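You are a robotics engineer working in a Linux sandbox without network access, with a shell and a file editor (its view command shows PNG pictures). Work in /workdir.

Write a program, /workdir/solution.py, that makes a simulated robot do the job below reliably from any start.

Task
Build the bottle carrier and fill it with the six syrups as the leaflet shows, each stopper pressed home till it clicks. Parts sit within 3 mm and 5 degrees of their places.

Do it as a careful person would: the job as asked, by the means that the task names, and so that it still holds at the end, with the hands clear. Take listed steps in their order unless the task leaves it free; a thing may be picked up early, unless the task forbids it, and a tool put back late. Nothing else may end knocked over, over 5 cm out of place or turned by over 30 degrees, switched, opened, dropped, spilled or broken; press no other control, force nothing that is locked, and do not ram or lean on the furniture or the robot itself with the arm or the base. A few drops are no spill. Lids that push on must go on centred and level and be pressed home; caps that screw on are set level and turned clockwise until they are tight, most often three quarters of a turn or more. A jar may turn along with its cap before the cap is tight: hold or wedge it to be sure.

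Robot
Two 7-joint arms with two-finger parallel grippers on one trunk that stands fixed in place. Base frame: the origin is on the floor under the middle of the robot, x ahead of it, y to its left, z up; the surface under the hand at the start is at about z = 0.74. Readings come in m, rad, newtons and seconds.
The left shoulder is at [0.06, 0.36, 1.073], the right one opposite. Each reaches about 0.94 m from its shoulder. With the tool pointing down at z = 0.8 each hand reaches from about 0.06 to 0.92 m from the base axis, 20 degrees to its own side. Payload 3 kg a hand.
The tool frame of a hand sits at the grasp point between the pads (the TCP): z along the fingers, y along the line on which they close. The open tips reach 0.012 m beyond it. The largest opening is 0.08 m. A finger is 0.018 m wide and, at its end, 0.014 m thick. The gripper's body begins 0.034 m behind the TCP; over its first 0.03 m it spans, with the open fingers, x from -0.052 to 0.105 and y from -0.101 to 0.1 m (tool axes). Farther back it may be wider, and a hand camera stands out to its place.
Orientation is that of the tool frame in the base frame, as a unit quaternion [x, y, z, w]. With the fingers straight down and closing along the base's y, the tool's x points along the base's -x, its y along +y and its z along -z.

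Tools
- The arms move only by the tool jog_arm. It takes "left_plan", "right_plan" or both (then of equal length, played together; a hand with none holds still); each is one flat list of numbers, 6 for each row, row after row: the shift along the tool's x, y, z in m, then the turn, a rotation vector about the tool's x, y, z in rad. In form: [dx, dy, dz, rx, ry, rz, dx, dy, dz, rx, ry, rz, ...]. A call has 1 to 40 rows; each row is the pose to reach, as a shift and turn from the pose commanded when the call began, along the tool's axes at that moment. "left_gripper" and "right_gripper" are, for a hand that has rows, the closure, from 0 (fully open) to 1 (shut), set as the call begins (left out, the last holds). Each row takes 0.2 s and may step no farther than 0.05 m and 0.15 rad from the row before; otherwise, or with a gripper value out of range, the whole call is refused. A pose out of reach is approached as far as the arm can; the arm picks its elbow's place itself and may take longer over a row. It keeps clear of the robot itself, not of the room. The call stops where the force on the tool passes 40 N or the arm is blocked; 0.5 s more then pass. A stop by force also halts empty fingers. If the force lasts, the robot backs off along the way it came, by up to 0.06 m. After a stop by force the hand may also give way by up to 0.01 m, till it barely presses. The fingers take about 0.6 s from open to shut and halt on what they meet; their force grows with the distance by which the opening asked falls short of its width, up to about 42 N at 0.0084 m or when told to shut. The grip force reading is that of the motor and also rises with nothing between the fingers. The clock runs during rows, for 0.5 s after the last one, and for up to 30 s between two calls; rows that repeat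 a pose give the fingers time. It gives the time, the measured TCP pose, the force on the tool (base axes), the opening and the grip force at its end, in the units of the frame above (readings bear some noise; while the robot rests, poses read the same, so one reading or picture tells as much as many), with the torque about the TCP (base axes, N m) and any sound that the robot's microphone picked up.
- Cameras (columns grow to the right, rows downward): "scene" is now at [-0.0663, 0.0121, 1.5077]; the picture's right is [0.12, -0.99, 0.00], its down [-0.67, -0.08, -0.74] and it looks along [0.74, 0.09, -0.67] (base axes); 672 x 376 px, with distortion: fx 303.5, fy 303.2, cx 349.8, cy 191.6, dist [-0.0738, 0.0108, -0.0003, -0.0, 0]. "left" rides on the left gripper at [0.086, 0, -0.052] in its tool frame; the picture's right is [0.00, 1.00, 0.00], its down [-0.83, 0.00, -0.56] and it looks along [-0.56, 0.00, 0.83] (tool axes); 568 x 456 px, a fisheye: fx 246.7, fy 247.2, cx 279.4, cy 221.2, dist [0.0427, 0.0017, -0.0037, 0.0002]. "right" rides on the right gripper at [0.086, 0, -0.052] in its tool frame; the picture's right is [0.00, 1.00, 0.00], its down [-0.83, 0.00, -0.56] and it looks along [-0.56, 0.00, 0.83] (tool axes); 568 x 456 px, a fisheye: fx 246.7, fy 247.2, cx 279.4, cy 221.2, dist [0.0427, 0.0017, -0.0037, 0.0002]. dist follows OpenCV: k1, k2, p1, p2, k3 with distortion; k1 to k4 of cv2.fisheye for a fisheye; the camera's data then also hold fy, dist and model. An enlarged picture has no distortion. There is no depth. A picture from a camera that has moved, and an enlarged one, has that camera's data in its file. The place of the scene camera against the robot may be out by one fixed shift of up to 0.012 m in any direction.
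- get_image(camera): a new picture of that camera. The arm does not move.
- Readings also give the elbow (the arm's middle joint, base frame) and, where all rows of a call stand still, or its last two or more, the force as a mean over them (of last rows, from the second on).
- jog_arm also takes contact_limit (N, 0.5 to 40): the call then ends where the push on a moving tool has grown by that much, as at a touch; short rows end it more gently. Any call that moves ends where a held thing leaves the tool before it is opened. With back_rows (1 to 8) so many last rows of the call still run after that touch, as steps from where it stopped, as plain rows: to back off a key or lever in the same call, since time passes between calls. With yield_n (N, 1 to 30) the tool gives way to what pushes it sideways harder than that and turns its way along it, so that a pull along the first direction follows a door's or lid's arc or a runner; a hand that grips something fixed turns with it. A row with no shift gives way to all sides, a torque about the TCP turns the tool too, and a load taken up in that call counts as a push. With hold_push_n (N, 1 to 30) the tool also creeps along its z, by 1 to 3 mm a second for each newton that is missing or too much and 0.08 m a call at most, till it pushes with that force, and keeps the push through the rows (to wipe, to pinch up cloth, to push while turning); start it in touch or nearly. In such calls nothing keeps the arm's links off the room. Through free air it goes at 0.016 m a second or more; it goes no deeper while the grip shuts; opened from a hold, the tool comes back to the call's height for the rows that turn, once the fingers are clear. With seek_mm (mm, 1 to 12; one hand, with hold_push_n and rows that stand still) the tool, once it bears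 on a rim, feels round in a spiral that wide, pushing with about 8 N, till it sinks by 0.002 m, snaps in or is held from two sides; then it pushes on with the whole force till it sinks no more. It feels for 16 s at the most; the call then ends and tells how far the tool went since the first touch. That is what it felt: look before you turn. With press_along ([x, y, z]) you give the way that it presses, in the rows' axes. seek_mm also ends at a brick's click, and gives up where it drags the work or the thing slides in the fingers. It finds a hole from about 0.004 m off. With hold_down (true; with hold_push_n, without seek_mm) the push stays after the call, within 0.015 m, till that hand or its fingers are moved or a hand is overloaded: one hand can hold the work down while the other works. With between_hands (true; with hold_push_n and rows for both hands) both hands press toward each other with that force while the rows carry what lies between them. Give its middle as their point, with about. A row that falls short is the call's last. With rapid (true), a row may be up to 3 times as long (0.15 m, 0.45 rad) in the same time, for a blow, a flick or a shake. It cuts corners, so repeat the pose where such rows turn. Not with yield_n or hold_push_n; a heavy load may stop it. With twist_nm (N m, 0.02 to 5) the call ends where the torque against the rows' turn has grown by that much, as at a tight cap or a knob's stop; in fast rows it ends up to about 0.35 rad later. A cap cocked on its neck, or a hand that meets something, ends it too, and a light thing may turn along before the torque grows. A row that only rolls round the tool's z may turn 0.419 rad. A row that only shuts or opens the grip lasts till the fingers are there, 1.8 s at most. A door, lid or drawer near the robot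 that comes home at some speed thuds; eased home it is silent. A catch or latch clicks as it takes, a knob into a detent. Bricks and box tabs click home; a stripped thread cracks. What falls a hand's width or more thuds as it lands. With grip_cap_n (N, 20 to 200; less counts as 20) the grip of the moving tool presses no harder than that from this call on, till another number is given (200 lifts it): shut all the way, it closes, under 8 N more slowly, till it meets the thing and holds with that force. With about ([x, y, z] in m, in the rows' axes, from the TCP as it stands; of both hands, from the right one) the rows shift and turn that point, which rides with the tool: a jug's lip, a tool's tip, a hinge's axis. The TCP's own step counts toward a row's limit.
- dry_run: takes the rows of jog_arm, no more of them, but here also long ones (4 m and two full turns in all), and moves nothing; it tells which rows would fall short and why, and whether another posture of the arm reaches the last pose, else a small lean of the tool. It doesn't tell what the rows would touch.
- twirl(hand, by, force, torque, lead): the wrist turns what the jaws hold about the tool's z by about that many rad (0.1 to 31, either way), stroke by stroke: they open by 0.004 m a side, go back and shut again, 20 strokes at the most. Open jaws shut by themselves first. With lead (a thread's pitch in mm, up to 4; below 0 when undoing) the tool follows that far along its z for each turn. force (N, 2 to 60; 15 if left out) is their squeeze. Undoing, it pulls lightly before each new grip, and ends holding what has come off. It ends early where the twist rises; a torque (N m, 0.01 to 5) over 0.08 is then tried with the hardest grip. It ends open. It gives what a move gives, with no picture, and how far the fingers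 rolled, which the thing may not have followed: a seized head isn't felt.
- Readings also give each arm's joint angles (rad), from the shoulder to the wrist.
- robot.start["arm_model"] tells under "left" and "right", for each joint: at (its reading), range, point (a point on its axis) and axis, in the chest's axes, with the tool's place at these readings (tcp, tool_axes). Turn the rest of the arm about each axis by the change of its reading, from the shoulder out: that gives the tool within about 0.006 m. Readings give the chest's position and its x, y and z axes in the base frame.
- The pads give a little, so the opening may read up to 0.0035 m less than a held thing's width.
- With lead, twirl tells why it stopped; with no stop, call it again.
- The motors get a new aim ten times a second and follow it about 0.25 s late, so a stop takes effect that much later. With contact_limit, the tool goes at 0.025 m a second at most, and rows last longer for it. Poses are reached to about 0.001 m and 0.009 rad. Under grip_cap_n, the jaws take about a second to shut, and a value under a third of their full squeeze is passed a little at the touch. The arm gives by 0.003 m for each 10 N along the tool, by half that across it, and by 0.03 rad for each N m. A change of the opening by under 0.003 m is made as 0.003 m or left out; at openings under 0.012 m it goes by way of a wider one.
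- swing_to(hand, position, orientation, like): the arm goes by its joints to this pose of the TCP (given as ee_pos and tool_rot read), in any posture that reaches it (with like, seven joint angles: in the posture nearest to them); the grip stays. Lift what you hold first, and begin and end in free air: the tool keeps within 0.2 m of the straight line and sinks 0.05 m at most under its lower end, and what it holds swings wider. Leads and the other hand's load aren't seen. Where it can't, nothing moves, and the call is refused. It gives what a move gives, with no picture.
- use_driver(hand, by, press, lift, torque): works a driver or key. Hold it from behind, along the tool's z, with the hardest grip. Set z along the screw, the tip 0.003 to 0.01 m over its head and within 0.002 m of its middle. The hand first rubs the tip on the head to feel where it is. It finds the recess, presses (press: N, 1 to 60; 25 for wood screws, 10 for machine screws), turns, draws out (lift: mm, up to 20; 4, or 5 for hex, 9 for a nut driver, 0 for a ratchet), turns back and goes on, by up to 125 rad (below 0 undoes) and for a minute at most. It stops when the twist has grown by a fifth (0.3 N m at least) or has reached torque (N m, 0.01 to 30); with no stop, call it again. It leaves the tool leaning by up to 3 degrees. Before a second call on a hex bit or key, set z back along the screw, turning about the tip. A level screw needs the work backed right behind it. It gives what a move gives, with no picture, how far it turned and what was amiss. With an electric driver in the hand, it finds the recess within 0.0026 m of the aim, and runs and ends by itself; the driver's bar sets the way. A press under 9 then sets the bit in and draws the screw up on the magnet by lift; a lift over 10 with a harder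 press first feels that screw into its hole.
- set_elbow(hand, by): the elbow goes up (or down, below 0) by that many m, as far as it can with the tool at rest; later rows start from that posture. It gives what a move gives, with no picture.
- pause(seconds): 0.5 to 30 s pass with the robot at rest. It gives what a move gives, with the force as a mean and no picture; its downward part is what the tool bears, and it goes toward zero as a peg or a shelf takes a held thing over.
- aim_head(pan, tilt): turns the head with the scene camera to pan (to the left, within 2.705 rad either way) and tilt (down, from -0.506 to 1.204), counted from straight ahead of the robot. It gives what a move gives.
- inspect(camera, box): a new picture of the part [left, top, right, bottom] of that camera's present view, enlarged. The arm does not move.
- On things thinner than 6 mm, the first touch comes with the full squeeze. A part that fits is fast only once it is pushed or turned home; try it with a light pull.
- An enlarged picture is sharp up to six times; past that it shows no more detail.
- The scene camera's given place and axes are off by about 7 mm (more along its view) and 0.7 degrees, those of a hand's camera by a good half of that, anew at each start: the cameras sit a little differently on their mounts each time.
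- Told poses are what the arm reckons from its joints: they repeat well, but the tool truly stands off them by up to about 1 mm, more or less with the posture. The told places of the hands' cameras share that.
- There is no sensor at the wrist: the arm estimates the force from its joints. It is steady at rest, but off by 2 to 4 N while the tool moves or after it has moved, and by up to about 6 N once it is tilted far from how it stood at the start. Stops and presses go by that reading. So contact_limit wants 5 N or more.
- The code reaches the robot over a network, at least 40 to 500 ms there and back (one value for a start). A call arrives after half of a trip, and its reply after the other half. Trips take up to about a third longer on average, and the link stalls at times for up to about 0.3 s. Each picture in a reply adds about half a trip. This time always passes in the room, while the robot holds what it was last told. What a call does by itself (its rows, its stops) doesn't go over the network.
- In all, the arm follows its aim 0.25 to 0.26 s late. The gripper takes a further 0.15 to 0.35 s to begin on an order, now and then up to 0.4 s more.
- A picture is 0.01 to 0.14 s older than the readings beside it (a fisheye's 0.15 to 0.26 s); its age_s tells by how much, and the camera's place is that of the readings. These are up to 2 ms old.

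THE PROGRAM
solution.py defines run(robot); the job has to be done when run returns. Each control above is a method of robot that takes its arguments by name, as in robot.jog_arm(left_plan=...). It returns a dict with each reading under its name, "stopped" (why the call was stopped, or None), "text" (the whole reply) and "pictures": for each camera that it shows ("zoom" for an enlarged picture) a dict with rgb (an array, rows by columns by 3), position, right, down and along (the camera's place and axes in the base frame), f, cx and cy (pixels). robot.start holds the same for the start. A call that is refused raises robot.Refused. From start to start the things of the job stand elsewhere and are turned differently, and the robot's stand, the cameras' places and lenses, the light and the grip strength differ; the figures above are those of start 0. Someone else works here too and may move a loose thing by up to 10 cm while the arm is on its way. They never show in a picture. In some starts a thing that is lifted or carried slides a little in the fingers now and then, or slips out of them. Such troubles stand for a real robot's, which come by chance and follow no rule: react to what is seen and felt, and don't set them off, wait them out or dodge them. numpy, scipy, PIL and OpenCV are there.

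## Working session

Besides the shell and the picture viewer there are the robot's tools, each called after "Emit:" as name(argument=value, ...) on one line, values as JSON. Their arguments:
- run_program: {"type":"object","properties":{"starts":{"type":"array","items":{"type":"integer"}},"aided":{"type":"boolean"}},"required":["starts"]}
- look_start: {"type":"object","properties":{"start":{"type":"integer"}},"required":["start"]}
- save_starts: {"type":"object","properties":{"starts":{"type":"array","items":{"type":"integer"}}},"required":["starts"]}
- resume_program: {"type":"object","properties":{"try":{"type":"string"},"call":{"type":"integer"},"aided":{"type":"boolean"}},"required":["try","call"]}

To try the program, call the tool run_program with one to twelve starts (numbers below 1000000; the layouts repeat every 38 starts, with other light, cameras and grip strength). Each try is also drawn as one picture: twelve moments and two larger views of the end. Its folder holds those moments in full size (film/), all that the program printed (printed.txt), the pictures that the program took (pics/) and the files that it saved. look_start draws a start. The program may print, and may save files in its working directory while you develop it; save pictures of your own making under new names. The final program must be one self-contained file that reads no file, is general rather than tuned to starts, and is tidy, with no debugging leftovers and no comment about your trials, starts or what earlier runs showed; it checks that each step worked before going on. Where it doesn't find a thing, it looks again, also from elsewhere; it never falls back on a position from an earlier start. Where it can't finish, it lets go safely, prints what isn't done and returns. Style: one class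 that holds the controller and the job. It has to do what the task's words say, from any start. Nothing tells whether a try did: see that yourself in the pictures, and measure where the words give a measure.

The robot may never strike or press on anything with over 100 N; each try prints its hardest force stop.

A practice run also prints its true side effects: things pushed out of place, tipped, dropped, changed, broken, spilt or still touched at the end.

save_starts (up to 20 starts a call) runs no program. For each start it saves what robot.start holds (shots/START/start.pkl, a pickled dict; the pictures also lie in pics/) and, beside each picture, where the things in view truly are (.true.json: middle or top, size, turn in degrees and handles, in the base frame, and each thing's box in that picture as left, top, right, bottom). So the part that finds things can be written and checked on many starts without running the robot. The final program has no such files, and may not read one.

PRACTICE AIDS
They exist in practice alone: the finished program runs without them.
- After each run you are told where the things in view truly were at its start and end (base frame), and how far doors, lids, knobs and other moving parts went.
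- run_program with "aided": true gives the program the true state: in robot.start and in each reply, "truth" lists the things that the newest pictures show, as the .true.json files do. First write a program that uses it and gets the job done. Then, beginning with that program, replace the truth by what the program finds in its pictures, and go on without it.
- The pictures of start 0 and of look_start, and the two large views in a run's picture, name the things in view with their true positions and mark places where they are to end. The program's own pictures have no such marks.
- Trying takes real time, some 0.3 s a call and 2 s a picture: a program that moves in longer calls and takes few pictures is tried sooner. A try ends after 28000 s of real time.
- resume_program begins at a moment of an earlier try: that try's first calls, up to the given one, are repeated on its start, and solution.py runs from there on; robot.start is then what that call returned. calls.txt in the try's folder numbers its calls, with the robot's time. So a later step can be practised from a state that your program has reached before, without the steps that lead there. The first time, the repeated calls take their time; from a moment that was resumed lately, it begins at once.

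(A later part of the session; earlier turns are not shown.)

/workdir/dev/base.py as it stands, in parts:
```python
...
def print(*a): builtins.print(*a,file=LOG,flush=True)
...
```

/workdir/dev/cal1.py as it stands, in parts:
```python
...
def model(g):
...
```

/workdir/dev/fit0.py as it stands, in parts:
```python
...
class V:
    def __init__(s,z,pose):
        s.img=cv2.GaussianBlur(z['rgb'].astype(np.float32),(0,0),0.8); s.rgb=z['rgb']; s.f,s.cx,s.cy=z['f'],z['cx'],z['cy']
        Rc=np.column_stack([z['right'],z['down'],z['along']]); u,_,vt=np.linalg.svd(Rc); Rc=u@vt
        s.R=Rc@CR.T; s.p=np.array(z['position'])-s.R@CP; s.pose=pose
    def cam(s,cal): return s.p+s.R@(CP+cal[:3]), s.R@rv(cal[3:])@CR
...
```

Emit:
run_program(starts=[1], aided=true)

```text
start 1: the program ran to its end; ended at 99 s after 68 calls; force stops 0; side effects: none; picture: runs/008_start1/film.png
truly, at the start (base frame, m): carrier crate middle [0.711, 0.013, 0.77], turned 17.0 degrees; handle post middle [0.768, -0.329, 0.762], turned 2.0 degrees; locking peg middle [0.607, -0.319, 0.761], turned -88.0 degrees; short divider middle [0.655, -0.19, 0.78], turned 2.0 degrees; handle post middle [0.812, -0.418, 0.762], turned -6.0 degrees; locking peg middle [0.61, -0.404, 0.761], turned -88.0 degrees; short divider middle [0.811, -0.185, 0.78], turned 2.0 degrees; long divider middle [0.764, -0.226, 0.78], turned 2.0 degrees; handle rod middle [0.766, -0.267, 0.764], turned 2.0 degrees; raspberry syrup bottle middle [0.62, 0.405, 0.826], turned -90.0 degrees; raspberry syrup bottle middle [0.8, 0.405, 0.826], turned -90.0 degrees; quince syrup bottle middle [0.71, 0.405, 0.826], turned -90.0 degrees; quince syrup bottle middle [0.71, 0.31, 0.826], turned -90.0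 degrees; mint syrup bottle middle [0.8, 0.31, 0.826], turned -90.0 degrees; mint syrup bottle middle [0.62, 0.31, 0.826], turned -90.0 degrees; cork stopper middle [0.615, 0.235, 0.758], turned -90.0 degrees
truly, at the end (base frame, m): carrier crate middle [0.62, 0.0, 0.77], turned 90.0 degrees; handle post middle [0.768, -0.329, 0.762], turned 2.0 degrees; locking peg middle [0.607, -0.319, 0.761], turned -88.0 degrees; short divider middle [0.655, -0.19, 0.78], turned 2.0 degrees; handle post middle [0.812, -0.418, 0.762], turned -6.0 degrees; locking peg middle [0.61, -0.404, 0.761], turned -88.0 degrees; short divider middle [0.811, -0.185, 0.78], turned 2.0 degrees; long divider middle [0.764, -0.226, 0.78], turned 2.0 degrees; handle rod middle [0.766, -0.267, 0.764], turned 2.0 degrees; quince syrup bottle middle [0.71, 0.31, 0.826], turned -90.0 degrees; mint syrup bottle middle [0.8, 0.31, 0.826], turned -90.0 degrees; mint syrup bottle middle [0.62, 0.31, 0.826], turned -90.0 degrees; cork stopper middle [0.615, 0.235, 0.758], turned -90.0 degrees; cork stopper middle [0.665, 0.195, 0.758], turned -90.0 degrees; cork stopper middle [0.715, 0.235, 0.758], turned -90.0 degrees; cork stopper middle [0.765, 0.195, 0.758], turned -90.0 degrees
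```

```bash
cd /workdir; grep -v -E "^(chest|head|.*elbow|right_(ee|tool|force|ft|finger|joint)|clock)" runs/008_start1/log.txt | cut -c1-420
```

```text
move left [0.5 0.4 1.1] err [-0.7 -0.3  0.1] 0.0035 stop None F [0.9, -1.0, -0.7] gap 0.0799 q [0.0, -0.346, -0.086, 2.361, -0.03, 1.122, -0.068] []
go [-0.5  0.7  0.5] [-4.  3. -2.] [-1.3, -0.4, -0.9] [0.38, 0.414, 0.201, 1.747, -0.182, 0.806, 0.372] 3.7
hold [-0.5  0.2  0.3] [-0.  3. -1.] [-1.1, 0.3, -0.9] [0.379, 0.412, 0.201, 1.752, -0.182, 0.801, 0.372] 5.8
z1 [-0.4  0.1  0.3] [-0.  3. -3.] [-1.5, 0.3, -0.7] [0.379, 0.414, 0.201, 1.752, -0.182, 0.799, 0.372] 6.9
z1 [-0.3  0.3  0. ] [-0.  3. -3.] [-1.4, 0.6, -0.7] [0.379, 0.414, 0.201, 1.754, -0.182, 0.796, 0.372] 8.0
z1 [-0.2  0.1  0.1] [-0.  3. -3.] [-1.0, 0.8, -0.6] [0.379, 0.415, 0.201, 1.754, -0.182, 0.794, 0.374] 9.2
z1 [-0.2  0.2  0.2] [-0.  3. -3.] [-1.4, 1.0, -0.5] [0.379, 0.417, 0.201, 1.756, -0.183, 0.792, 0.374] 10.3
z1 [-0.3  0.3  0.2] [-0.  3. -3.] [-1.0, 0.9, -0.3] [0.379, 0.417, 0.201, 1.758, -0.183, 0.791, 0.374] 11.4
z1 [-0.2  0.2 -0.1] [-0.  3. -3.] [-0.9, 0.7, 0.2] [0.379, 0.419, 0.199, 1.758, -0.183, 0.789, 0.374] 12.6
z1 [-0.3  0.   0.1] [-0.  3. -3.] [-1.2, 0.2, 0.3] [0.379, 0.421, 0.199, 1.759, -0.185, 0.785, 0.375] 13.7
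z1 [-0.4  0.2  0. ] [-0.  3. -3.] [-0.6, 0.1, 0.1] [0.379, 0.422, 0.199, 1.759, -0.185, 0.784, 0.375] 14.8
z1 [-0.5  0.4  0.2] [-0.  3. -3.] [-0.7, 0.5, 0.2] [0.379, 0.422, 0.199, 1.761, -0.185, 0.782, 0.375] 15.9
z1 [-0.1  0.1  0.2] [-0.  3. -3.] [-0.6, 0.2, 0.4] [0.379, 0.424, 0.199, 1.761, -0.185, 0.78, 0.375] 17.1
z10 [-0.5  0.2 -0.2] [-0.  3. -3.] [-0.4, 1.0, -0.2] [0.38, 0.436, 0.195, 1.77, -0.19, 0.759, 0.38] 18.2
z10 [-0.6  0.3  0.3] [-0.  3. -3.] [-0.5, 0.2, -0.6] [0.384, 0.45, 0.192, 1.775, -0.195, 0.74, 0.384] 19.3
z10 [-0.2  0.4  0.6] [ 2.  4. -3.] [-1.2, 1.2, -0.5] [0.386, 0.464, 0.19, 1.782, -0.201, 0.721, 0.389] 20.5
z10 [-0.5  0.5  0.8] [-0.  3. -1.] [-2.3, -0.7, -0.3] [0.387, 0.476, 0.187, 1.785, -0.206, 0.703, 0.393] 21.6
z10 [-0.2  0.3  0.5] [-0.  3. -1.] [-0.1, 0.5, -0.6] [0.389, 0.492, 0.183, 1.791, -0.211, 0.682, 0.396] 22.7
y.3 [-0.3 -0.1  0.4] [-0.  3. -3.] [-0.2, 0.4, -0.8] [0.389, 0.492, 0.183, 1.791, -0.211, 0.682, 0.396] 23.8
y.3 [-0.2  0.8  0.4] [-0.  3. -3.] [-0.1, 0.3, -1.1] [0.391, 0.494, 0.183, 1.789, -0.211, 0.684, 0.398] 25.0
y.3 [-0.2  0.5  0.4] [-0.  3. -3.] [0.0, 0.3, -1.2] [0.391, 0.494, 0.183, 1.789, -0.211, 0.684, 0.398] 26.1
y.3 [-0.2  0.2  0.4] [-0.  3. -3.] [0.0, 0.3, -1.1] [0.391, 0.494, 0.183, 1.789, -0.211, 0.684, 0.398] 27.2
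y.3 [-0.2 -0.1  0.4] [-0.  3. -3.] [0.0, 0.3, -1.2] [0.391, 0.494, 0.183, 1.789, -0.211, 0.684, 0.398] 28.3
y.3 [-0.3  0.5  0.4] [-0.  3. -3.] [-0.3, 0.4, -1.4] [0.393, 0.496, 0.183, 1.787, -0.213, 0.684, 0.4] 29.5
y.3 [-0.3  0.2  0.4] [-0.  3. -3.] [-0.3, 0.3, -1.4] [0.393, 0.496, 0.183, 1.787, -0.213, 0.684, 0.4] 30.6
y.3 [-0.3 -0.2  0.4] [-0.  3. -3.] [-0.3, 0.3, -1.4] [0.393, 0.496, 0.183, 1.787, -0.213, 0.684, 0.4] 31.7
y.3 [-0.5  0.6  0.6] [-0.  3. -3.] [-0.4, -0.1, -1.8] [0.394, 0.496, 0.183, 1.785, -0.213, 0.686, 0.401] 32.8
y.3 [-0.5  0.3  0.6] [-0.  3. -3.] [-0.4, -0.1, -1.7] [0.394, 0.496, 0.183, 1.785, -0.213, 0.686, 0.401] 34.0
y-.3 [-0.5  0.6  0.6] [-0.  3. -3.] [-0.5, -0.1, -1.7] [0.394, 0.496, 0.183, 1.785, -0.213, 0.686, 0.401] 35.1
y-.3 [-0.5  0.8  0.6] [-0.  3. -3.] [-0.4, -0.1, -1.7] [0.394, 0.496, 0.183, 1.785, -0.213, 0.686, 0.401] 36.2
y-.3 [-0.5  0.2  0.5] [-0.  3. -3.] [-0.5, 0.2, -1.1] [0.393, 0.496, 0.183, 1.787, -0.213, 0.684, 0.4] 37.3
y-.3 [-0.5  0.6  0.4] [-0.  3. -3.] [-0.5, 0.2, -1.2] [0.393, 0.496, 0.183, 1.787, -0.213, 0.684, 0.4] 38.5
y-.3 [-0.5  0.9  0.4] [-0.  3. -3.] [-0.5, 0.2, -1.1] [0.393, 0.496, 0.183, 1.787, -0.213, 0.684, 0.4] 39.6
y-.3 [-0.3 -0.   0.4] [-0.  3. -3.] [-0.9, 0.2, -0.9] [0.391, 0.494, 0.183, 1.789, -0.211, 0.684, 0.398] 40.7
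rx [-0.3 -0.1  0.3] [-2.  3. -3.] [-0.9, 0.2, -1.0] [0.391, 0.494, 0.183, 1.789, -0.211, 0.684, 0.398] 41.9
rx [-0.3 -0.   0.3] [-3.  3. -3.] [-0.9, 0.2, -0.9] [0.391, 0.494, 0.183, 1.789, -0.211, 0.684, 0.398] 43.0
rx [-0.3 -0.1  0.3] [-5.  3. -3.] [-0.8, 0.2, -0.9] [0.391, 0.494, 0.183, 1.789, -0.211, 0.684, 0.398] 44.1
rx [-0.4 -0.   0.4] [ 4.  3. -2.] [-1.0, 0.5, -0.8] [0.386, 0.492, 0.187, 1.792, -0.204, 0.677, 0.393] 45.2
rx [-0.3 -0.1  0.3] [ 1.  3. -3.] [-1.0, 0.5, -0.8] [0.386, 0.492, 0.187, 1.792, -0.204, 0.677, 0.393] 46.4
rx [-0.3 -0.1  0.4] [-1.  3. -3.] [-1.0, 0.5, -0.8] [0.386, 0.492, 0.187, 1.792, -0.204, 0.677, 0.393] 47.5
rx [-0.3 -0.1  0.3] [-2.  3. -3.] [-1.0, 0.5, -0.8] [0.386, 0.492, 0.187, 1.792, -0.204, 0.677, 0.393] 48.6
rx [-0.3 -0.1  0.4] [-4.  3. -3.] [-1.0, 0.5, -0.7] [0.386, 0.492, 0.187, 1.792, -0.204, 0.677, 0.393] 49.7
rx [-0.3 -0.1  0.4] [-5.  3. -3.] [-1.0, 0.5, -0.8] [0.386, 0.492, 0.187, 1.792, -0.204, 0.677, 0.393] 50.9
rx [-0.4 -0.   0.3] [-0. -2. -2.] [-0.8, 0.1, -0.7] [0.384, 0.49, 0.188, 1.799, -0.202, 0.665, 0.393] 52.0
move right [ 0.55 -0.12  1.1 ] err [-0.7 -0.1 -0.6] 0.0075 stop None F [-0.3, 0.1, -0.8] gap 0.0799 q [0.279, -0.033, 0.175, 2.033, 0.007, 1.134, 0.452] []
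move right [0.58 0.   1.05] err [-0.1 -0.2  0.3] 0.0 stop None F [1.4, 1.2, 0.5] gap 0.0081 q [0.105, 0.307, 0.23, 2.115, 1.773, 1.307, 0.688] []
move left [0.58 0.1  1.12] err [0.6 0.  0.2] 0.0042 stop None F [1.3, 2.8, -1.5] gap 0.04 q [0.141, 0.026, 0.04, 2.155, 1.372, 1.227, 1.031] []
move left [0.58  0.    1.082] err [0.1 0.5 0.2] 0.0032 stop None F [-0.1, 3.0, -1.2] gap 0.04 q [0.25, 0.157, 0.145, 2.084, 1.496, 1.038, 0.99] []
left_ee_pos: [0.5801, 0.0005, 1.0822]
left_tool_rot: [-0.58, 0.58, -0.404, -0.405]
left_force: [-0.1, 3.0, -1.2]
left_ft_torque: [-0.36, 0.44, -0.42]
left_finger_gap: 0.04
left_finger_force: 0.1
left_joint angles: [0.25, 0.157, 0.145, 2.084, 1.496, 1.038, 0.99]
left joints allow a turn about the tool's z of: [4.538, -1.047]
{'stopped': None, 'text': 'every row is in reach', 'every row is in reach': '', 'truth': [{'name': 'carrier crate', 'centre': [0.711, 0.013, 0.77], 'size': [0.236, 0.138, 0.06], 'yaw': 17.0, 'tilt': 0, 'foot_top_z': [0.74, 0.8]}, {'name': 'handle post', 'centre': [0.768, -0.329, 0.762], 'size': [0.24, 0.05, 0.012], 'yaw': 2.0, 'tilt': 0, 'foot_top_z': [0.756, 0.768]}, {'name': 'locking peg', 'centre': [0.607, -0.319,
move right [ 0.58 -0.1   1.05] err [-0.5  0.6  0.1] 0.004 stop None F [1.2, 1.9, 0.4] gap 0.0081 q [-0.019, 0.246, 0.143, 2.201, 1.641, 1.468, 0.691] []
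move right [ 0.5 -0.3  1.1] err [ 0.   0.5 -0.3] 0.0045 stop None F [-1.0, 0.4, -0.4] gap 0.0081 q [-0.002, -0.339, 0.127, 2.354, 0.045, 1.121, 0.096] []
move left [0.55 0.2  1.1 ] err [ 0.   0.  -0.6] 0.0075 stop None F [1.0, -0.3, -0.3] gap 0.04 q [0.229, -0.117, 0.082, 2.129, 0.016, 1.131, 0.302] []
move left [0.6917 0.0748 0.871 ] err [-0.1 -0.2  0.2] 0.0033 stop None F [1.4, 1.3, 0.3] gap 0.0318 q [0.354, 0.675, 0.084, 1.614, -0.072, 0.857, 0.766] []
move left [0.6917 0.0748 0.791 ] err [ 0.1 -0.6  0.2] 0.0033 stop None F [1.3, -1.2, 0.0] gap 0.0318 q [0.363, 0.822, 0.072, 1.588, -0.079, 0.735, 0.771] []
move left [0.6917 0.0748 0.791 ] err [-0.3 -0.3 -0.4] 0.0016 stop None F [0.1, -0.2, 0.0] gap 0.0081 q [0.363, 0.82, 0.07, 1.592, -0.079, 0.731, 0.775] []
left_ee_pos: [0.6914, 0.0745, 0.7906]
left_tool_rot: [-0.152, 0.988, 0.0, 0.0]
left_force: [0.1, -0.2, 0.0]
left_mean force: [0.51, -0.31, 0.03]
left_ft_torque: [0.16, -0.14, 0.18]
left_finger_gap: 0.0081
left_finger_force: 30.3
left_joint angles: [0.363, 0.82, 0.07, 1.592, -0.079, 0.731, 0.775]
right_mean force: [-1.38, -0.31, -0.1]
left joints allow a turn about the tool's z of: [4.887, -1.745]
move left [0.6917 0.0748 0.793 ] err [-0.5 -0.1 -1.8] 0.0065 stop None F [0.8, -0.1, -3.9] gap 0.0081 q [0.367, 0.82, 0.068, 1.59, -0.08, 0.737, 0.778] []
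move left [0.6722 0.0529 0.793 ] err [-0.2 -0.1 -1.2] 0.008 stop None F [-0.6, 0.7, -2.2] gap 0.0081 q [0.456, 0.798, 0.012, 1.628, -0.016, 0.724, 1.098] []
move left [0.6576 0.0385 0.793 ] err [ 1.   0.6 -0.8] 0.009 stop None F [0.1, 0.5, -1.7] gap 0.0081 q [0.536, 0.784, -0.047, 1.655, 0.049, 0.714, 1.401] []
move left [0.6482 0.0202 0.793 ] err [ 0.2  0.4 -1.2] 0.0054 stop None F [0.6, 1.4, -2.0] gap 0.0081 q [0.616, 0.785, -0.105, 1.658, 0.117, 0.709, 1.709] []
move left [0.645 0.    0.793] err [ 0.8  0.5 -1.2] 0.0053 stop None F [1.7, 1.6, -1.5] gap 0.0081 q [0.745, 0.82, -0.223, 1.613, 0.243, 0.74, 1.979] []
move left [0.555 0.    0.793] err [ 0.1 -0.  -1. ] 0.004 stop None F [2.0, -1.3, -3.6] gap 0.0081 q [1.014, 0.672, -0.386, 1.946, 0.428, 0.607, 1.918] []
move left [0.555 0.    0.811] err [-0.4  0.3 -0.5] 0.004 stop None F [1.7, -0.4, -3.7] gap 0.0081 q [1.031, 0.632, -0.407, 1.958, 0.403, 0.632, 1.934] []
left_ee_pos: [0.5546, 0.0003, 0.8105]
left_tool_rot: [-0.706, 0.708, 0.001, 0.001]
left_force: [1.7, -0.4, -3.7]
left_mean force: [1.71, -0.56, -3.53]
left_ft_torque: [0.1, 0.73, 0.01]
left_finger_gap: 0.0081
left_finger_force: 29.9
left_joint angles: [1.031, 0.632, -0.407, 1.958, 0.403, 0.632, 1.934]
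right_mean force: [-1.09, -0.59, -0.35]
left joints allow a turn about the tool's z of: [6.283, -0.524]
[{'name': 'carrier crate', 'centre': [0.62, 0.0, 0.789], 'size': [0.236, 0.138, 0.06], 'yaw': 90.0, 'tilt': 0, 'foot_top_z': [0.758, 0.819]}]
move left [0.555 0.    0.791] err [-0.1 -0.1  0.7] 0.0035 stop None F [0.3, 0.7, -2.7] gap 0.0081 q [1.016, 0.672, -0.384, 1.948, 0.424, 0.599, 1.922] []
move left [0.555 0.    0.791] err [ 0.  -0.1 -0.2] 0.0035 stop None F [0.7, 0.6, 0.7] gap 0.0318 q [1.014, 0.674, -0.384, 1.948, 0.424, 0.599, 1.92] []
move left [0.555 0.    0.891] err [ 0.2 -0.1 -0.3] 0.0035 stop None F [0.4, -0.6, 1.4] gap 0.0318 q [1.082, 0.475, -0.475, 1.974, 0.305, 0.761, 1.997] []
120.21103262901306
```

```bash
cd /workdir
mkdir -p src; cat > src/a_geometry.py <<'EOF'
"""Builds the bottle carrier as its leaflet shows and fills it with the six syrups.

Every part is found by matching its known outline to pictures of the hand cameras, which are
first calibrated on the fingers. Poses are 4 x 4 matrices in the base frame. The frame of a part
has its origin at the end that goes in first, and its z points back along the way in.
"""
from types import SimpleNamespace as Record

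import cv2
import numpy as np
from scipy.spatial.transform import Rotation

MM = 0.001
PI = np.pi
TABLE = 0.74
X, Y, Z = np.eye(3)
HANDS = ("left", "right")
SIDE = {"left": 1, "right": -1}
inv, norm = np.linalg.inv, np.linalg.norm


# ---------------------------------------------------------------------------------- geometry

def pose(place=(0, 0, 0), rotvec=(0, 0, 0)):
    matrix = np.eye(4)
    matrix[:3, :3] = cv2.Rodrigues(np.array(rotvec, float))[0]
    matrix[:3, 3] = place
    return matrix


def shift(x=0.0, y=0.0, z=0.0):
    return pose((x, y, z))


def turn(axis, angle):
    return pose(rotvec=np.multiply(axis, angle))


def axes(place, z, x):
    """The pose at place whose z axis is z and whose x axis lies as near to x as it can."""
    z = unit(np.asarray(z, float))
    y = unit(np.cross(z, x))
    matrix = pose(place)
    matrix[:3, :3] = np.column_stack([np.cross(y, z), y, z])
    return matrix


def unit(vectors):
    return vectors / np.maximum(norm(vectors, axis=-1, keepdims=True), 1e-12)


def apply(matrix, points):
    return np.asarray(points) @ matrix[:3, :3].T + matrix[:3, 3]


def rotvec_of(matrix):
    return Rotation.from_matrix(matrix[:3, :3]).as_rotvec()


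def heading_of(matrix):
    return np.arctan2(matrix[1, 0], matrix[0, 0])


def raised(matrix, height):
    """The same pose, lifted to at least that height."""
    return shift(z=max(0.0, height - matrix[2, 3])) @ matrix


def tool_pose(coords):
    """Tool pose from place, lean (a level rotation vector) and twist about the upright."""
    return pose(coords[:3], (*coords[3:5], 0)) @ turn(Z, coords[5]) @ turn(Y, PI)


def tool_coords(hand, tool):
    """Inverse of tool_pose. The twist is unwrapped so as to lie in the range of the wrist."""
    lean = unit(np.cross(-Z, tool[:3, 2])) * np.arccos(np.clip(-tool[2, 2], -1, 1))
    twist = heading_of(pose(rotvec=-lean) @ tool @ turn(Y, PI))
    middle = middle_twist(hand, tool)
    return np.r_[tool[:3, 3], lean[:2], middle + (twist - middle + PI) % (2 * PI) - PI]


def wrist_offset(hand, tool):
    return apply(tool, (0, 0, -0.207)) - (0.06, 0.36 * SIDE[hand], 1.073)


def middle_twist(hand, tool):
    offset = wrist_offset(hand, tool)
    return np.arctan2(offset[1], offset[0]) - SIDE[hand] * PI / 4


def stretch(hand, tool):
    """Distance from shoulder to wrist at this pose; the straight arm measures 0.719 m."""
    offset = wrist_offset(hand, tool)
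    along = offset @ tool[:3, 2]
    return np.hypot(np.sqrt(offset @ offset - along ** 2) - 0.088, along)


# ------------------------------------------------------------------------------------ solids
# A set of solids is a pair of arrays: the inverse of each one's pose, and its three half sizes
# with a flag that makes a cylinder about z of the box.

def block(xs, ys, zs):
    low, high = np.sort([xs, ys, zs], axis=1).T * MM
    return pose(-(low + high) / 2)[None], np.r_[(high - low) / 2, 0][None]


def cylinder(radius, zs):
    frames, sizes = block((-radius, radius), (-radius, radius), zs)
    return frames, sizes + (0, 0, 0, 1)


def union(*solids):
    return tuple(np.concatenate(arrays) for arrays in zip(*solids))


def placed(solids, matrix):
    return solids[0] @ inv(matrix), solids[1]


def local_points(solids, points):
    return points @ solids[0][:, :3, :3].transpose(0, 2, 1) + solids[0][:, None, :3, 3]


def distance_to(solids, points):
    """Signed distance of each point from the nearest solid."""
    local, sizes = local_points(solids, points), solids[1][:, None]
    outside = np.abs(local) - sizes[..., :3]
    radial = norm(local[..., :2], axis=2) - sizes[..., 0]
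    is_round = sizes[..., 3] > 0
    outside[..., 0] = np.where(is_round, radial, outside[..., 0])
    outside[..., 1] = np.where(is_round, -1.0, outside[..., 1])
    return (norm(np.maximum(outside, 0), axis=2) + np.minimum(outside.max(2), 0)).min(0)


def hidden_by(solids, points, eye):
    """Which points have a solid between them and the eye."""
    start = local_points(solids, points)
    ray = local_points(solids, eye[None]) - start
    ray[np.abs(ray) < 1e-9] = 1e-9
    half = solids[1][:, None, :3] - 0.4 * MM
    near, far = (-np.sign(ray) * half - start) / ray, (np.sign(ray) * half - start) / ray
    square = (ray[..., :2] ** 2).sum(2)
    closest = -(start[..., :2] * ray[..., :2]).sum(2) / square
    inside = closest ** 2 - ((start[..., :2] ** 2).sum(2) - half[..., 0] ** 2) / square
    chord = np.sign(inside) * np.sqrt(np.abs(inside))
    is_round = solids[1][:, None, 3] > 0
    near = np.maximum(near[..., 2], np.where(is_round, closest - chord, near[..., :2].max(2)))
    far = np.minimum(far[..., 2], np.where(is_round, closest + chord, far[..., :2].min(2)))
    return ((far > np.maximum(near, 0)) & (near < 1)).any(0)


def surface_points(solids, spacing=15 * MM):
    points = []
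    for frame, size in zip(*solids):
        steps = [np.linspace(-1, 1, int(np.ceil(2 * half / spacing)) + 1) for half in size[:3]]
        grid = np.stack(np.meshgrid(*steps), -1).reshape(-1, 3)
        grid = grid[np.abs(grid).max(1) == 1]
        if size[3]:
            grid[:, :2] = unit(grid[:, :2]) * np.abs(grid[:, :2]).max(1, keepdims=True)
        points.append(apply(inv(frame), grid * size[:3]))
    return np.vstack(points)


EOF
cat > src/b_shapes.py <<'EOF'
# ------------------------------------------------------------------------------------ shapes
# Edges are arrays of samples, each with a point, a tangent and the normals of its two faces.
# Sizes are given in mm.

def line(start, end, first, second, spacing=4.0):
    start, end = np.array(start, float), np.array(end, float)
    count = max(1, round(norm(end - start) / spacing))
    points = start + np.outer((np.arange(count) + 0.5) / count, end - start)
    return np.array([[p * MM, unit(end - start), first, second] for p in points], float)


def circle(radius, z, first, second, count=32):
    """A round edge about the z axis; first and second are normals as (outward, along z)."""
    angles = (np.arange(count) + 0.5) * 2 * PI / count
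    out = np.column_stack([np.cos(angles), np.sin(angles), 0 * angles])
    return np.stack([(out * radius + Z * z) * MM, np.cross(Z, out),
                     out * first[0] + Z * first[1], out * second[0] + Z * second[1]], 1)


def moved(edges, matrix):
    result = edges @ matrix[:3, :3].T
    result[:, 0] += matrix[:3, 3]
    return result


def prism(section, ys, ends=True, spacing=4.0):
    """Edges of a section, given anticlockwise in x and z, that is drawn out along y."""
    corners = np.array([(x, 0, z) for x, z in section], float)
    following = np.roll(corners, -1, 0)
    normals = unit(np.cross(Y, following - corners))
    edges = []
    for i, (corner, after, normal) in enumerate(zip(corners, following, normals)):
        if normals[i - 1] @ (after - corner) < 0:
            edges.append(line(corner + Y * ys[0], corner + Y * ys[1], normals[i - 1], normal,
                              min(spacing, (ys[1] - ys[0]) / 3)))
        for y, face in zip(ys, (-Y, Y)) if ends else ():
            edges.append(line(corner + Y * y, after + Y * y, face, normal, spacing))
    return np.vstack(edges)


def rims(profile):
    """The convex round edges of a solid whose profile is a list of (radius, z)."""
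    steps = unit(np.diff(profile, axis=0))
    normals = steps[:, ::-1] * (1, -1)
    return np.vstack([circle(*profile[i], normals[i - 1], normals[i])
                      for i in range(1, len(steps)) if normals[i - 1] @ steps[i] < 0])


def limbs(profile, eye):
    """The edges at which the sides of a round solid turn away from the eye."""
    edges, eye = [np.empty((0, 4, 3))], eye / MM
    toward, distance = np.arctan2(eye[1], eye[0]), np.hypot(eye[0], eye[1])
    for (r0, z0), (r1, z1) in zip(profile, profile[1:]):
        if z1 - z0 < 2:
            continue
        cosine = (r0 + (r1 - r0) / (z1 - z0) * (eye[2] - z0)) / max(distance, 1e-9)
        for sign in (-1, 1) if abs(cosine) < 1 else ():
            angle = toward + sign * np.arccos(cosine)
            out = np.array([np.cos(angle), np.sin(angle), 0])
            start, end = out * r0 + Z * z0, out * r1 + Z * z1
            sight = unit(eye - start)
            edges.append(line(start, end, sight, -sight, np.clip((z1 - z0) / 12, 1.2, 5)))
    return np.vstack(edges)


def shape(solids, edges=None, profile=None, creases=True, **more):
    edges = rims(profile) if edges is None else edges
    low, high = np.sort(edges[:, 0], axis=0)[[0, -1]]
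    corners = np.stack(np.meshgrid(*zip(low, high)), -1).reshape(-1, 3)
    return Record(solids=solids, edges=edges, profile=profile, creases=creases, corners=corners,
                  middle=(low + high) / 2, **more)


def crate_shape():
    def wall(x0, x1, bevel):
        return [(x0, 0), (x1, 0), (x1, 60 - bevel), (x1 - bevel, 60), (x0 + bevel, 60), (x0, 60 - bevel)]

    def above(edges, height):
        return edges[edges[:, 0, 2] > height * MM]

    side = moved(prism(wall(61, 69, 1.2), (-116, 116), False), turn(Z, PI / 2))
    half = np.vstack([
        side[(side[:, 0, 2] > 0.05) | (side[:, 0, 1] > 0.065)],
        above(prism(wall(93.4, 97.4, 1.2), (-59, 59), False), 50),
        above(moved(prism(wall(25.4, 60, 1.2), (-109, -99), False, 2), turn(Z, PI / 2)), 50),
        above(moved(prism(wall(-60, -25.4, 1.2), (-109, -99), False, 2), turn(Z, PI / 2)), 50),
        line((110.2, -24, 60), (110.2, 24, 60), -X, Z, 3),
        line((118, -60, 60), (118, 60, 60), X, Z, 3), line((118, -67, 0), (118, 67, 0), X, -Z),
        line((118, 69, 2), (118, 69, 57), X, Y), line((118, -69, 2), (118, -69, 57), X, -Y)])
    solids = union(block((-118, 118), (61, 69), (0, 59)), block((93.4, 97.4), (-61, 61), (0, 59)),
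                   block((110.2, 118), (-61, 61), (0, 60)), block((97, 111), (25.4, 61), (0, 59)),
                   block((97, 111), (-25.4, -61), (0, 59)), block((0, 118), (-69, 69), (0, 8)))
    return shape(union(solids, placed(solids, turn(Z, PI))),
                 np.vstack([half, moved(half, turn(Z, PI))]), creases=False)


def divider_shape(half, top_slots, bottom_slots):
    bottom = [(x + dx, z) for x in bottom_slots for dx, z in
              ((-5.4, 0), (-3.4, 2), (-3.4, 36), (3.4, 36), (3.4, 2), (5.4, 0))]
    top = [(x + dx, z) for x in top_slots for dx, z in
           ((5.4, 72), (3.4, 70), (3.4, 36), (-3.4, 36), (-3.4, 70), (-5.4, 72))]
    section = [(-half, 0), *bottom, (half, 0), (half, 58), (half - 4, 68), (half - 14, 72), *top,
               (14 - half, 72), (4 - half, 68), (-half, 58)]
    solids = union(block((-half, half), (-3, 3), (0, 58)), block((10 - half, half - 10), (-3, 3), (0, 70.5)))
    return shape(solids, prism(section, (-3, 3)))


def post_shape():
    edges = [prism([(-6, 0), (6, 0), (6, 240), (-6, 240)], (-25, 25), spacing=5.0)]
    for radius, height, count in ((4.7, 30, 20), (8.7, 218, 32)):
        for sign in (-1, 1):
            hole = circle(radius, 6, (0, 1), (-1, 0), count)
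            edges.append(moved(hole, shift(z=height * MM) @ turn(Y, sign * PI / 2)))
    return shape(block((-6, 6), (-25, 25), (0, 240)), np.vstack(edges))


def bottle_shape():
    profile = [(0, 0), (24, 0), (27, 4), (27, 98), (23, 114), (13, 129), (13, 165), (0, 165)]
    edges = np.vstack([circle(13, 165, (0, 1), (1, 0), 48), circle(10.3, 165, (0, 1), (-1, 0), 32),
                       circle(27, 4, (1, 0), (0.8, -0.6))])
    return shape(union(cylinder(27, (0, 105)), cylinder(20, (105, 122)), cylinder(13, (122, 164))), edges, profile)


def tray_shape():
    outline = [(-170, 0), (170, 0), (170, 12), (-170, 12)]
    edges = np.vstack([prism(outline, (-125, 125), False, 8),
                       moved(prism([(x * 145 / 170, z) for x, z in outline], (-150, 150), False, 8), turn(Z, PI / 2))])
    rim = union(block((-170, 170), (141, 145), (0, 12)), block((166, 170), (-145, 145), (0, 12)))
    solids = union(rim, placed(rim, turn(Z, PI)), block((-170, 170), (-145, 145), (0, 4)))
    return shape(solids, edges[edges[:, 0, 2] > 0], creases=True)


def finger_shape(gap):
    """The edges of both fingers that their camera sees, in the tool frame."""
    corners = np.array([
        (7.93, -0.21, 9.76), (7.98, 9.75, 9.91), (8.74, 9.4, -5.9), (8.71, -0.21, -5.82), (-8.73, 0, -5.85),
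        (-8.81, 7.87, -6), (8.58, 8.22, -6.32), (9.91, 17.52, -22.47), (8.26, 14.4, 9.67), (8.13, 14.6, -6.19),
        (8.45, 15.74, -6.09), (9.96, 25.41, -22.76), (10.01, 25.39, -30.06), (-9.47, 8.46, -6.75),
        (-10.68, 16.17, -20.06)]) + Y * gap / 2 / MM
    pairs = ((0, 1), (1, 2), (2, 3), (4, 5), (1, 8), (8, 9), (10, 11), (11, 12), (6, 7), (13, 14))
    edges = np.vstack([line(0.88 * corners[a] + 0.12 * corners[b], 0.12 * corners[a] + 0.88 * corners[b], X, -X, 0.9)
                       for a, b in pairs])
    return shape(block((0, 0), (0, 0), (90, 90)), np.vstack([edges, edges * (1, -1, 1)]))


def finger_solids(gap):
    inner = gap / 2 / MM
    finger = union(block((-9, 9), (inner, inner + 14.6), (-6, 12)),
                   block((-10, 10), (inner + 8, inner + 21), (-15, -6)),
                   block((-10.5, 10.5), (inner + 11, inner + 26), (-35, -15)))
    return union(finger, placed(finger, turn(Z, PI)))


HAND_BODY = union(block((-21, 21), (-101, 101), (-105, -35)), block((-52, -21), (-22, 22), (-90, -45)))
HAND_REST = union(placed(block((-15, 15), (-17, 17), (-12, 14)), pose((0.088, 0, -0.055), Y * -0.6)),
                  block((20, 80), (-8, 8), (-105, -60)), cylinder(48, (-260, -105)))
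HAND_POINTS = surface_points(union(HAND_BODY, HAND_REST), 20 * MM)
CAMERA_MOUNT = axes((0.086, 0, -0.052), (-0.5622, 0, 0.8271), Y)

SHAPES = {
    "crate": crate_shape(),
    "tray": tray_shape(),
    "long divider": divider_shape(92.5, (32, -32), ()),
    "short divider": divider_shape(60.5, (), (0,)),
    "bottle": bottle_shape(),
    "stopper": shape(union(cylinder(9, (0, 14)), cylinder(13.4, (14.5, 28.5))), profile=[
        (0, 0), (7.5, 0), (9, 2), (9, 14), (12.7, 14), (14, 15.3), (14, 27.7), (12.7, 29), (0, 29)]),
    "post": post_shape(),
    "peg": shape(union(cylinder(3.6, (1, 20)), cylinder(8.4, (20.5, 47.5))), profile=[
        (0, 0), (2.5, 0), (4, 3), (4, 20), (7.5, 20), (9, 21.5), (9, 46.5), (7.5, 48), (0, 48)]),
    "rod": shape(cylinder(7.6, (0.5, 249.5)), profile=[(0, 0), (6, 0), (8, 2), (8, 248), (6, 250), (0, 250)]),
}


EOF
cat > src/c_vision.py <<'EOF'
# ------------------------------------------------------------------------------------ vision

BINS = 8


def project(view, points):
    local = apply(inv(view.camera), points)
    return view.f * local[..., :2] / np.maximum(local[..., 2:], 1e-3) + view.centre


def sample(image, pixels):
    pixels = pixels.astype(np.float32)
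    return cv2.remap(image, pixels[..., 0], pixels[..., 1], cv2.INTER_LINEAR, borderMode=cv2.BORDER_REPLICATE)


def direction_bins(normals):
    return np.round(np.arctan2(normals[..., 1], normals[..., 0]) * BINS / PI).astype(int) % BINS


def edge_distances(image, least):
    """For each direction, how far every pixel is from an edge of that direction."""
    across, down = (cv2.Sobel(image, cv2.CV_32F, *order) for order in ((1, 0), (0, 1)))
    best = (across ** 2 + down ** 2).argmax(2)[..., None]
    across, down = (np.take_along_axis(slope, best, 2)[..., 0] for slope in (across, down))
    edges = cv2.Canny((8 * across).astype(np.int16), (8 * down).astype(np.int16),
                      32 * least, 56 * least, L2gradient=True) > 0
    angle = np.arctan2(down, across) * BINS / PI
    near = [edges & (np.abs((angle - i + BINS / 2) % BINS - BINS / 2) < 0.9) for i in range(BINS)]
    return np.array([cv2.distanceTransform((~mask).astype(np.uint8), cv2.DIST_L2, 3) for mask in near])


def make_view(picture, mount, hands):
    """A pinhole picture with its calibrated camera; hands are the solids that may block the sight."""
    told = axes(picture["position"], picture["along"], picture["right"])
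    tool = told @ inv(CAMERA_MOUNT)
    image = cv2.GaussianBlur(picture["rgb"].astype(np.float32), (0, 0), 0.9)
    grain = np.percentile(np.abs(image[2:] - image[:-2]).max(2), 35)
    least = max(2.2, 3.0 * grain)
    return Record(image=image, tool=tool, camera=tool @ mount, f=picture["f"], hands=hands, least=least,
                  centre=np.array([picture["cx"], picture["cy"]]), distances=edge_distances(image, least))


def visible_edges(model, where, view, others):
    """Points of the model's edges that the view shows, their pixels, and the edges' normals there."""
    eye = apply(inv(where), view.camera[:3, 3])
    edges = model.edges if model.profile is None else np.vstack([model.edges, limbs(model.profile, eye)])
    facing = (edges[:, 2:] * unit(eye - edges[:, :1])).sum(2)
    edges = moved(edges[(facing.max(1) > 0.02) & (model.creases | (facing.min(1) < 0.02))], where)
    pixels = project(view, edges[:, 0])
    along = project(view, edges[:, 0] + edges[:, 1] * MM) - pixels
    scale = view.f * MM / norm(edges[:, 0] - view.camera[:3, 3], axis=1)
    keep = (pixels > 4).all(1) & (pixels < np.array(view.image.shape[1::-1]) - 5).all(1)
    keep &= norm(along, axis=1) > 0.15 * scale
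    keep &= ~hidden_by(union(placed(model.solids, where), view.hands, *others), edges[:, 0], view.camera[:3, 3])
    return edges[keep, 0], pixels[keep], unit(along[keep])[:, ::-1] * (1, -1)


def pixel_slopes(view, points, pivot):
    """How the pixels of points move with a shift along, and a turn about, each axis of pivot."""
    arms = points - pivot[:3, 3]
    motions = [np.broadcast_to(axis, arms.shape) for axis in pivot[:3, :3].T]
    motions += [np.cross(axis, arms) for axis in pivot[:3, :3].T]
    return (project(view, points + 1e-5 * np.array(motions)) - project(view, points)).transpose(1, 2, 0) / 1e-5


def nearest_edges(view, pixels, normals, reach):
    """Offset along each normal of the best edge within reach pixels, and that edge's strength."""
    steps = np.arange(-reach - 1.5, reach + 1.6, 0.5)
    track = pixels[:, None] + steps[:, None] * normals[:, None]
    sideways = (normals[:, ::-1] * (1, -1))[:, None]
    colours = sum(sample(view.image, track + k * sideways) for k in (-1.5, 0, 1.5)) / 3
    slope = norm(colours[:, 4:] - colours[:, :-4], axis=2)
    before, at, after, steps = slope[:, :-2], slope[:, 1:-1], slope[:, 2:], steps[3:-3]
    peaks = np.where((at >= before) & (at > after), at, 0)
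    best = np.arange(len(pixels)), (np.sqrt(peaks) * np.exp(-0.7 * (steps / reach) ** 2)).argmax(1)
    bend = np.minimum(before[best] - 2 * at[best] + after[best], -1e-6)
    return steps[best[1]] + np.clip(0.25 * (before[best] - after[best]) / bend, -0.25, 0.25), peaks[best]


def coarse_step(sights, pivot, spread):
    """Annealed random search for the motion that lays the most model edges on picture edges."""
    slopes = [pixel_slopes(view, points, pivot) * spread for view, points, _, _ in sights]
    across = np.vstack([np.einsum("nij,ni->nj", slope, sight[3]) for slope, sight in zip(slopes, sights)])
    information = across.T @ across / len(across)
    random = np.random.default_rng(0)
    trials = random.normal(size=(1200, 6)) * random.uniform(0.3, 1.3, (1200, 1))
    trials[0] = 0
    for width in np.geomspace(max(2.5, 0.25 * np.sqrt(np.trace(information))), 1.5, 6):
        score = -0.004 * len(across) * (trials ** 2).sum(1)
        for (view, _, pixels, normals), slope in zip(sights, slopes):
            spots = (pixels + 0.5 + (trials @ slope.reshape(-1, 6).T).reshape(len(trials), -1, 2)).astype(int)
            spots = np.clip(spots, 0, np.array(view.image.shape[1::-1]) - 1)
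            gaps = view.distances[direction_bins(normals), spots[..., 1], spots[..., 0]]
            score += (1 / (1 + (gaps / width) ** 2)).sum(1)
        best = trials[np.argsort(-score)[:25]]
        scatter = np.linalg.cholesky(inv(information / width ** 2 + 1.5 * np.eye(6)))
        noise = random.normal(size=(500, 6)) @ scatter.T * random.uniform(0.1, 0.8, (500, 1))
        trials = np.vstack([best, np.repeat(best, 20, 0) + noise])
    return best[0] * spread


def fit(model, guess, views, spread, pivot=None, others=(), search=True):
    """Pose of the model that suits the views, and the share of its visible edges that was found.

    spread tells how far the guess may be out along and about the axes of pivot, which is by
    default a level frame at the middle of the model.
    """
    pivot = pose(apply(guess, model.middle)) if pivot is None else pivot
    spread, motion, where, share = np.array(spread, float), np.zeros(6), guess, 0.0
    for reach in ((None,) if search else ()) + (4, 3, 2, 2):
        sights = [(view, *visible_edges(model, where, view, others)) for view in views]
        sights = [sight for sight in sights if len(sight[1])]
        if sum(len(sight[1]) for sight in sights) < 12:
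            return where, 0.0
        if reach is None:
            motion = coarse_step(sights, pivot, spread)
        else:
            frame = pivot @ pose(motion[:3])
            slopes = np.vstack([np.einsum("nij,ni->nj", pixel_slopes(view, points, frame), normals)
                                for view, points, _, normals in sights]) * spread
            offsets, strengths = np.hstack([np.array(nearest_edges(view, pixels, normals, reach)) / [[1], [view.least]]
                                            for view, _, pixels, normals in sights])
            trust = np.clip((strengths - 1) / 3, 0, 1) * min(1.0, 60 / len(offsets)) / 0.5 ** 2
            step = np.zeros(6)
            for _ in range(4):
                weights = trust / (1 + ((offsets - slopes @ step) / (0.35 * reach)) ** 2) ** 2
                step = np.linalg.solve(slopes.T * weights @ slopes + np.eye(6),
                                       slopes.T * weights @ offsets - motion / spread)
            motion = motion + step * spread
            share = np.mean((np.abs(offsets - slopes @ step) < 1.2) & (strengths > 1.3))
        where = pivot @ pose(motion[:3], motion[3:]) @ inv(pivot) @ guess
    return where, share


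EOF
cat > /tmp/t.py <<'EOF'
import pickle,time
for f in 'a_geometry b_shapes c_vision'.split(): exec(open(f'src/{f}.py').read())
np.set_printoptions(suppress=True,precision=2,linewidth=150)
ms=[]
for s in range(20):
    d=pickle.load(open(f'shots/{s}/start.pkl','rb'))
    for h in HANDS:
        p=d['pictures'][h]; T=pose(d[h+'_ee_pos'],Rotation.from_quat(d[h+'_tool_rot']).as_rotvec())
        e=inv(CAMERA_MOUNT)@inv(T)@axes(p['position'],p['along'],p['right']); ms.append(np.r_[e[:3,3],rotvec_of(e)]*1000)
print('mount mean',np.mean(ms,0),'sd',np.std(ms,0))
C=pickle.load(open('dev/cal2.pkl','rb')); NONE=block((0,0),(0,0),(0,0))
for s in (1,16):
    D=pickle.load(open(f'runs/006_start{s}/cal.pkl','rb'))
    for h in HANDS:
        print(s,h,C[(s,h)][:6]*1000)
        for r in D[h]['fingers'][:3]:
            t=time.time(); vs=[make_view(z,CAMERA_MOUNT,NONE) for z in r['zooms']]; t1=time.time()
            W,q=fit(finger_shape(r['gap']),vs[0].tool,vs,[.004]*3+[.007]*3,vs[0].camera)
            M=inv(W)@vs[0].camera
            print('   ',r['gap'],(M[:3,3]-CAMERA_MOUNT[:3,3])*1000,rotvec_of(M@inv(CAMERA_MOUNT))*1000,round(q,2),vs[0].least,round(t1-t,2),round(time.time()-t1,2))
EOF
python3 /tmp/t.py
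```

```text
mount mean [ 0.02 -0.69  0.31  0.18  0.14 -0.11] sd [0.48 0.46 0.62 0.97 0.97 1.21]
1 left [ 2.8   1.62 -2.07 -4.16  4.89 -5.13]
    0.0799 [ 2.83  1.7  -1.96] [-3.66  3.74 -4.56] 1.0 2.3445156 0.17 0.02
    0.0559 [ 2.87  1.57 -2.03] [-3.92  4.14 -5.61] 1.0 2.3575337 0.15 0.02
    0.0318 [ 2.8   1.56 -1.98] [-4.85  4.1  -5.62] 0.96 2.384191 0.13 0.02
1 right [-0.99  0.89  5.57  0.25  1.42 -2.48]
    0.0799 [-0.97  1.05  5.69] [ 0.69  0.07 -1.32] 1.0 3.6863403 0.13 0.02
    0.0559 [-0.98  0.98  5.64] [ 1.2   0.51 -2.21] 1.0 3.6862082 0.13 0.02
    0.0318 [-1.05  0.93  5.65] [ 1.31  0.68 -2.56] 0.97 3.2535553 0.14 0.02
16 left [ 4.61  0.21 -8.35 -5.82  2.77  5.5 ]
    0.0799 [ 4.62  0.03 -8.26] [-6.49  2.07  4.37] 0.99 2.3039703 0.15 0.02
    0.0559 [ 4.69  0.08 -8.26] [-6.3   1.64  4.49] 0.99 2.226654 0.13 0.02
    0.0318 [ 4.58  0.02 -8.34] [-6.61  2.92  4.02] 0.98 2.2777863 0.13 0.02
16 right [-3.09 -0.11  4.08 -1.15 -0.96  1.15]
    0.0799 [-3.1   0.06  4.08] [-0.4  -1.02  2.4 ] 0.95 2.3426719 0.12 0.02
    0.0559 [-3.13 -0.05  4.07] [-0.87 -0.65  1.19] 0.97 2.3557765 0.12 0.02
    0.0318 [-3.18  0.1   4.21] [-0.3  -1.81  2.57] 0.98 2.2157466 0.13 0.02
```

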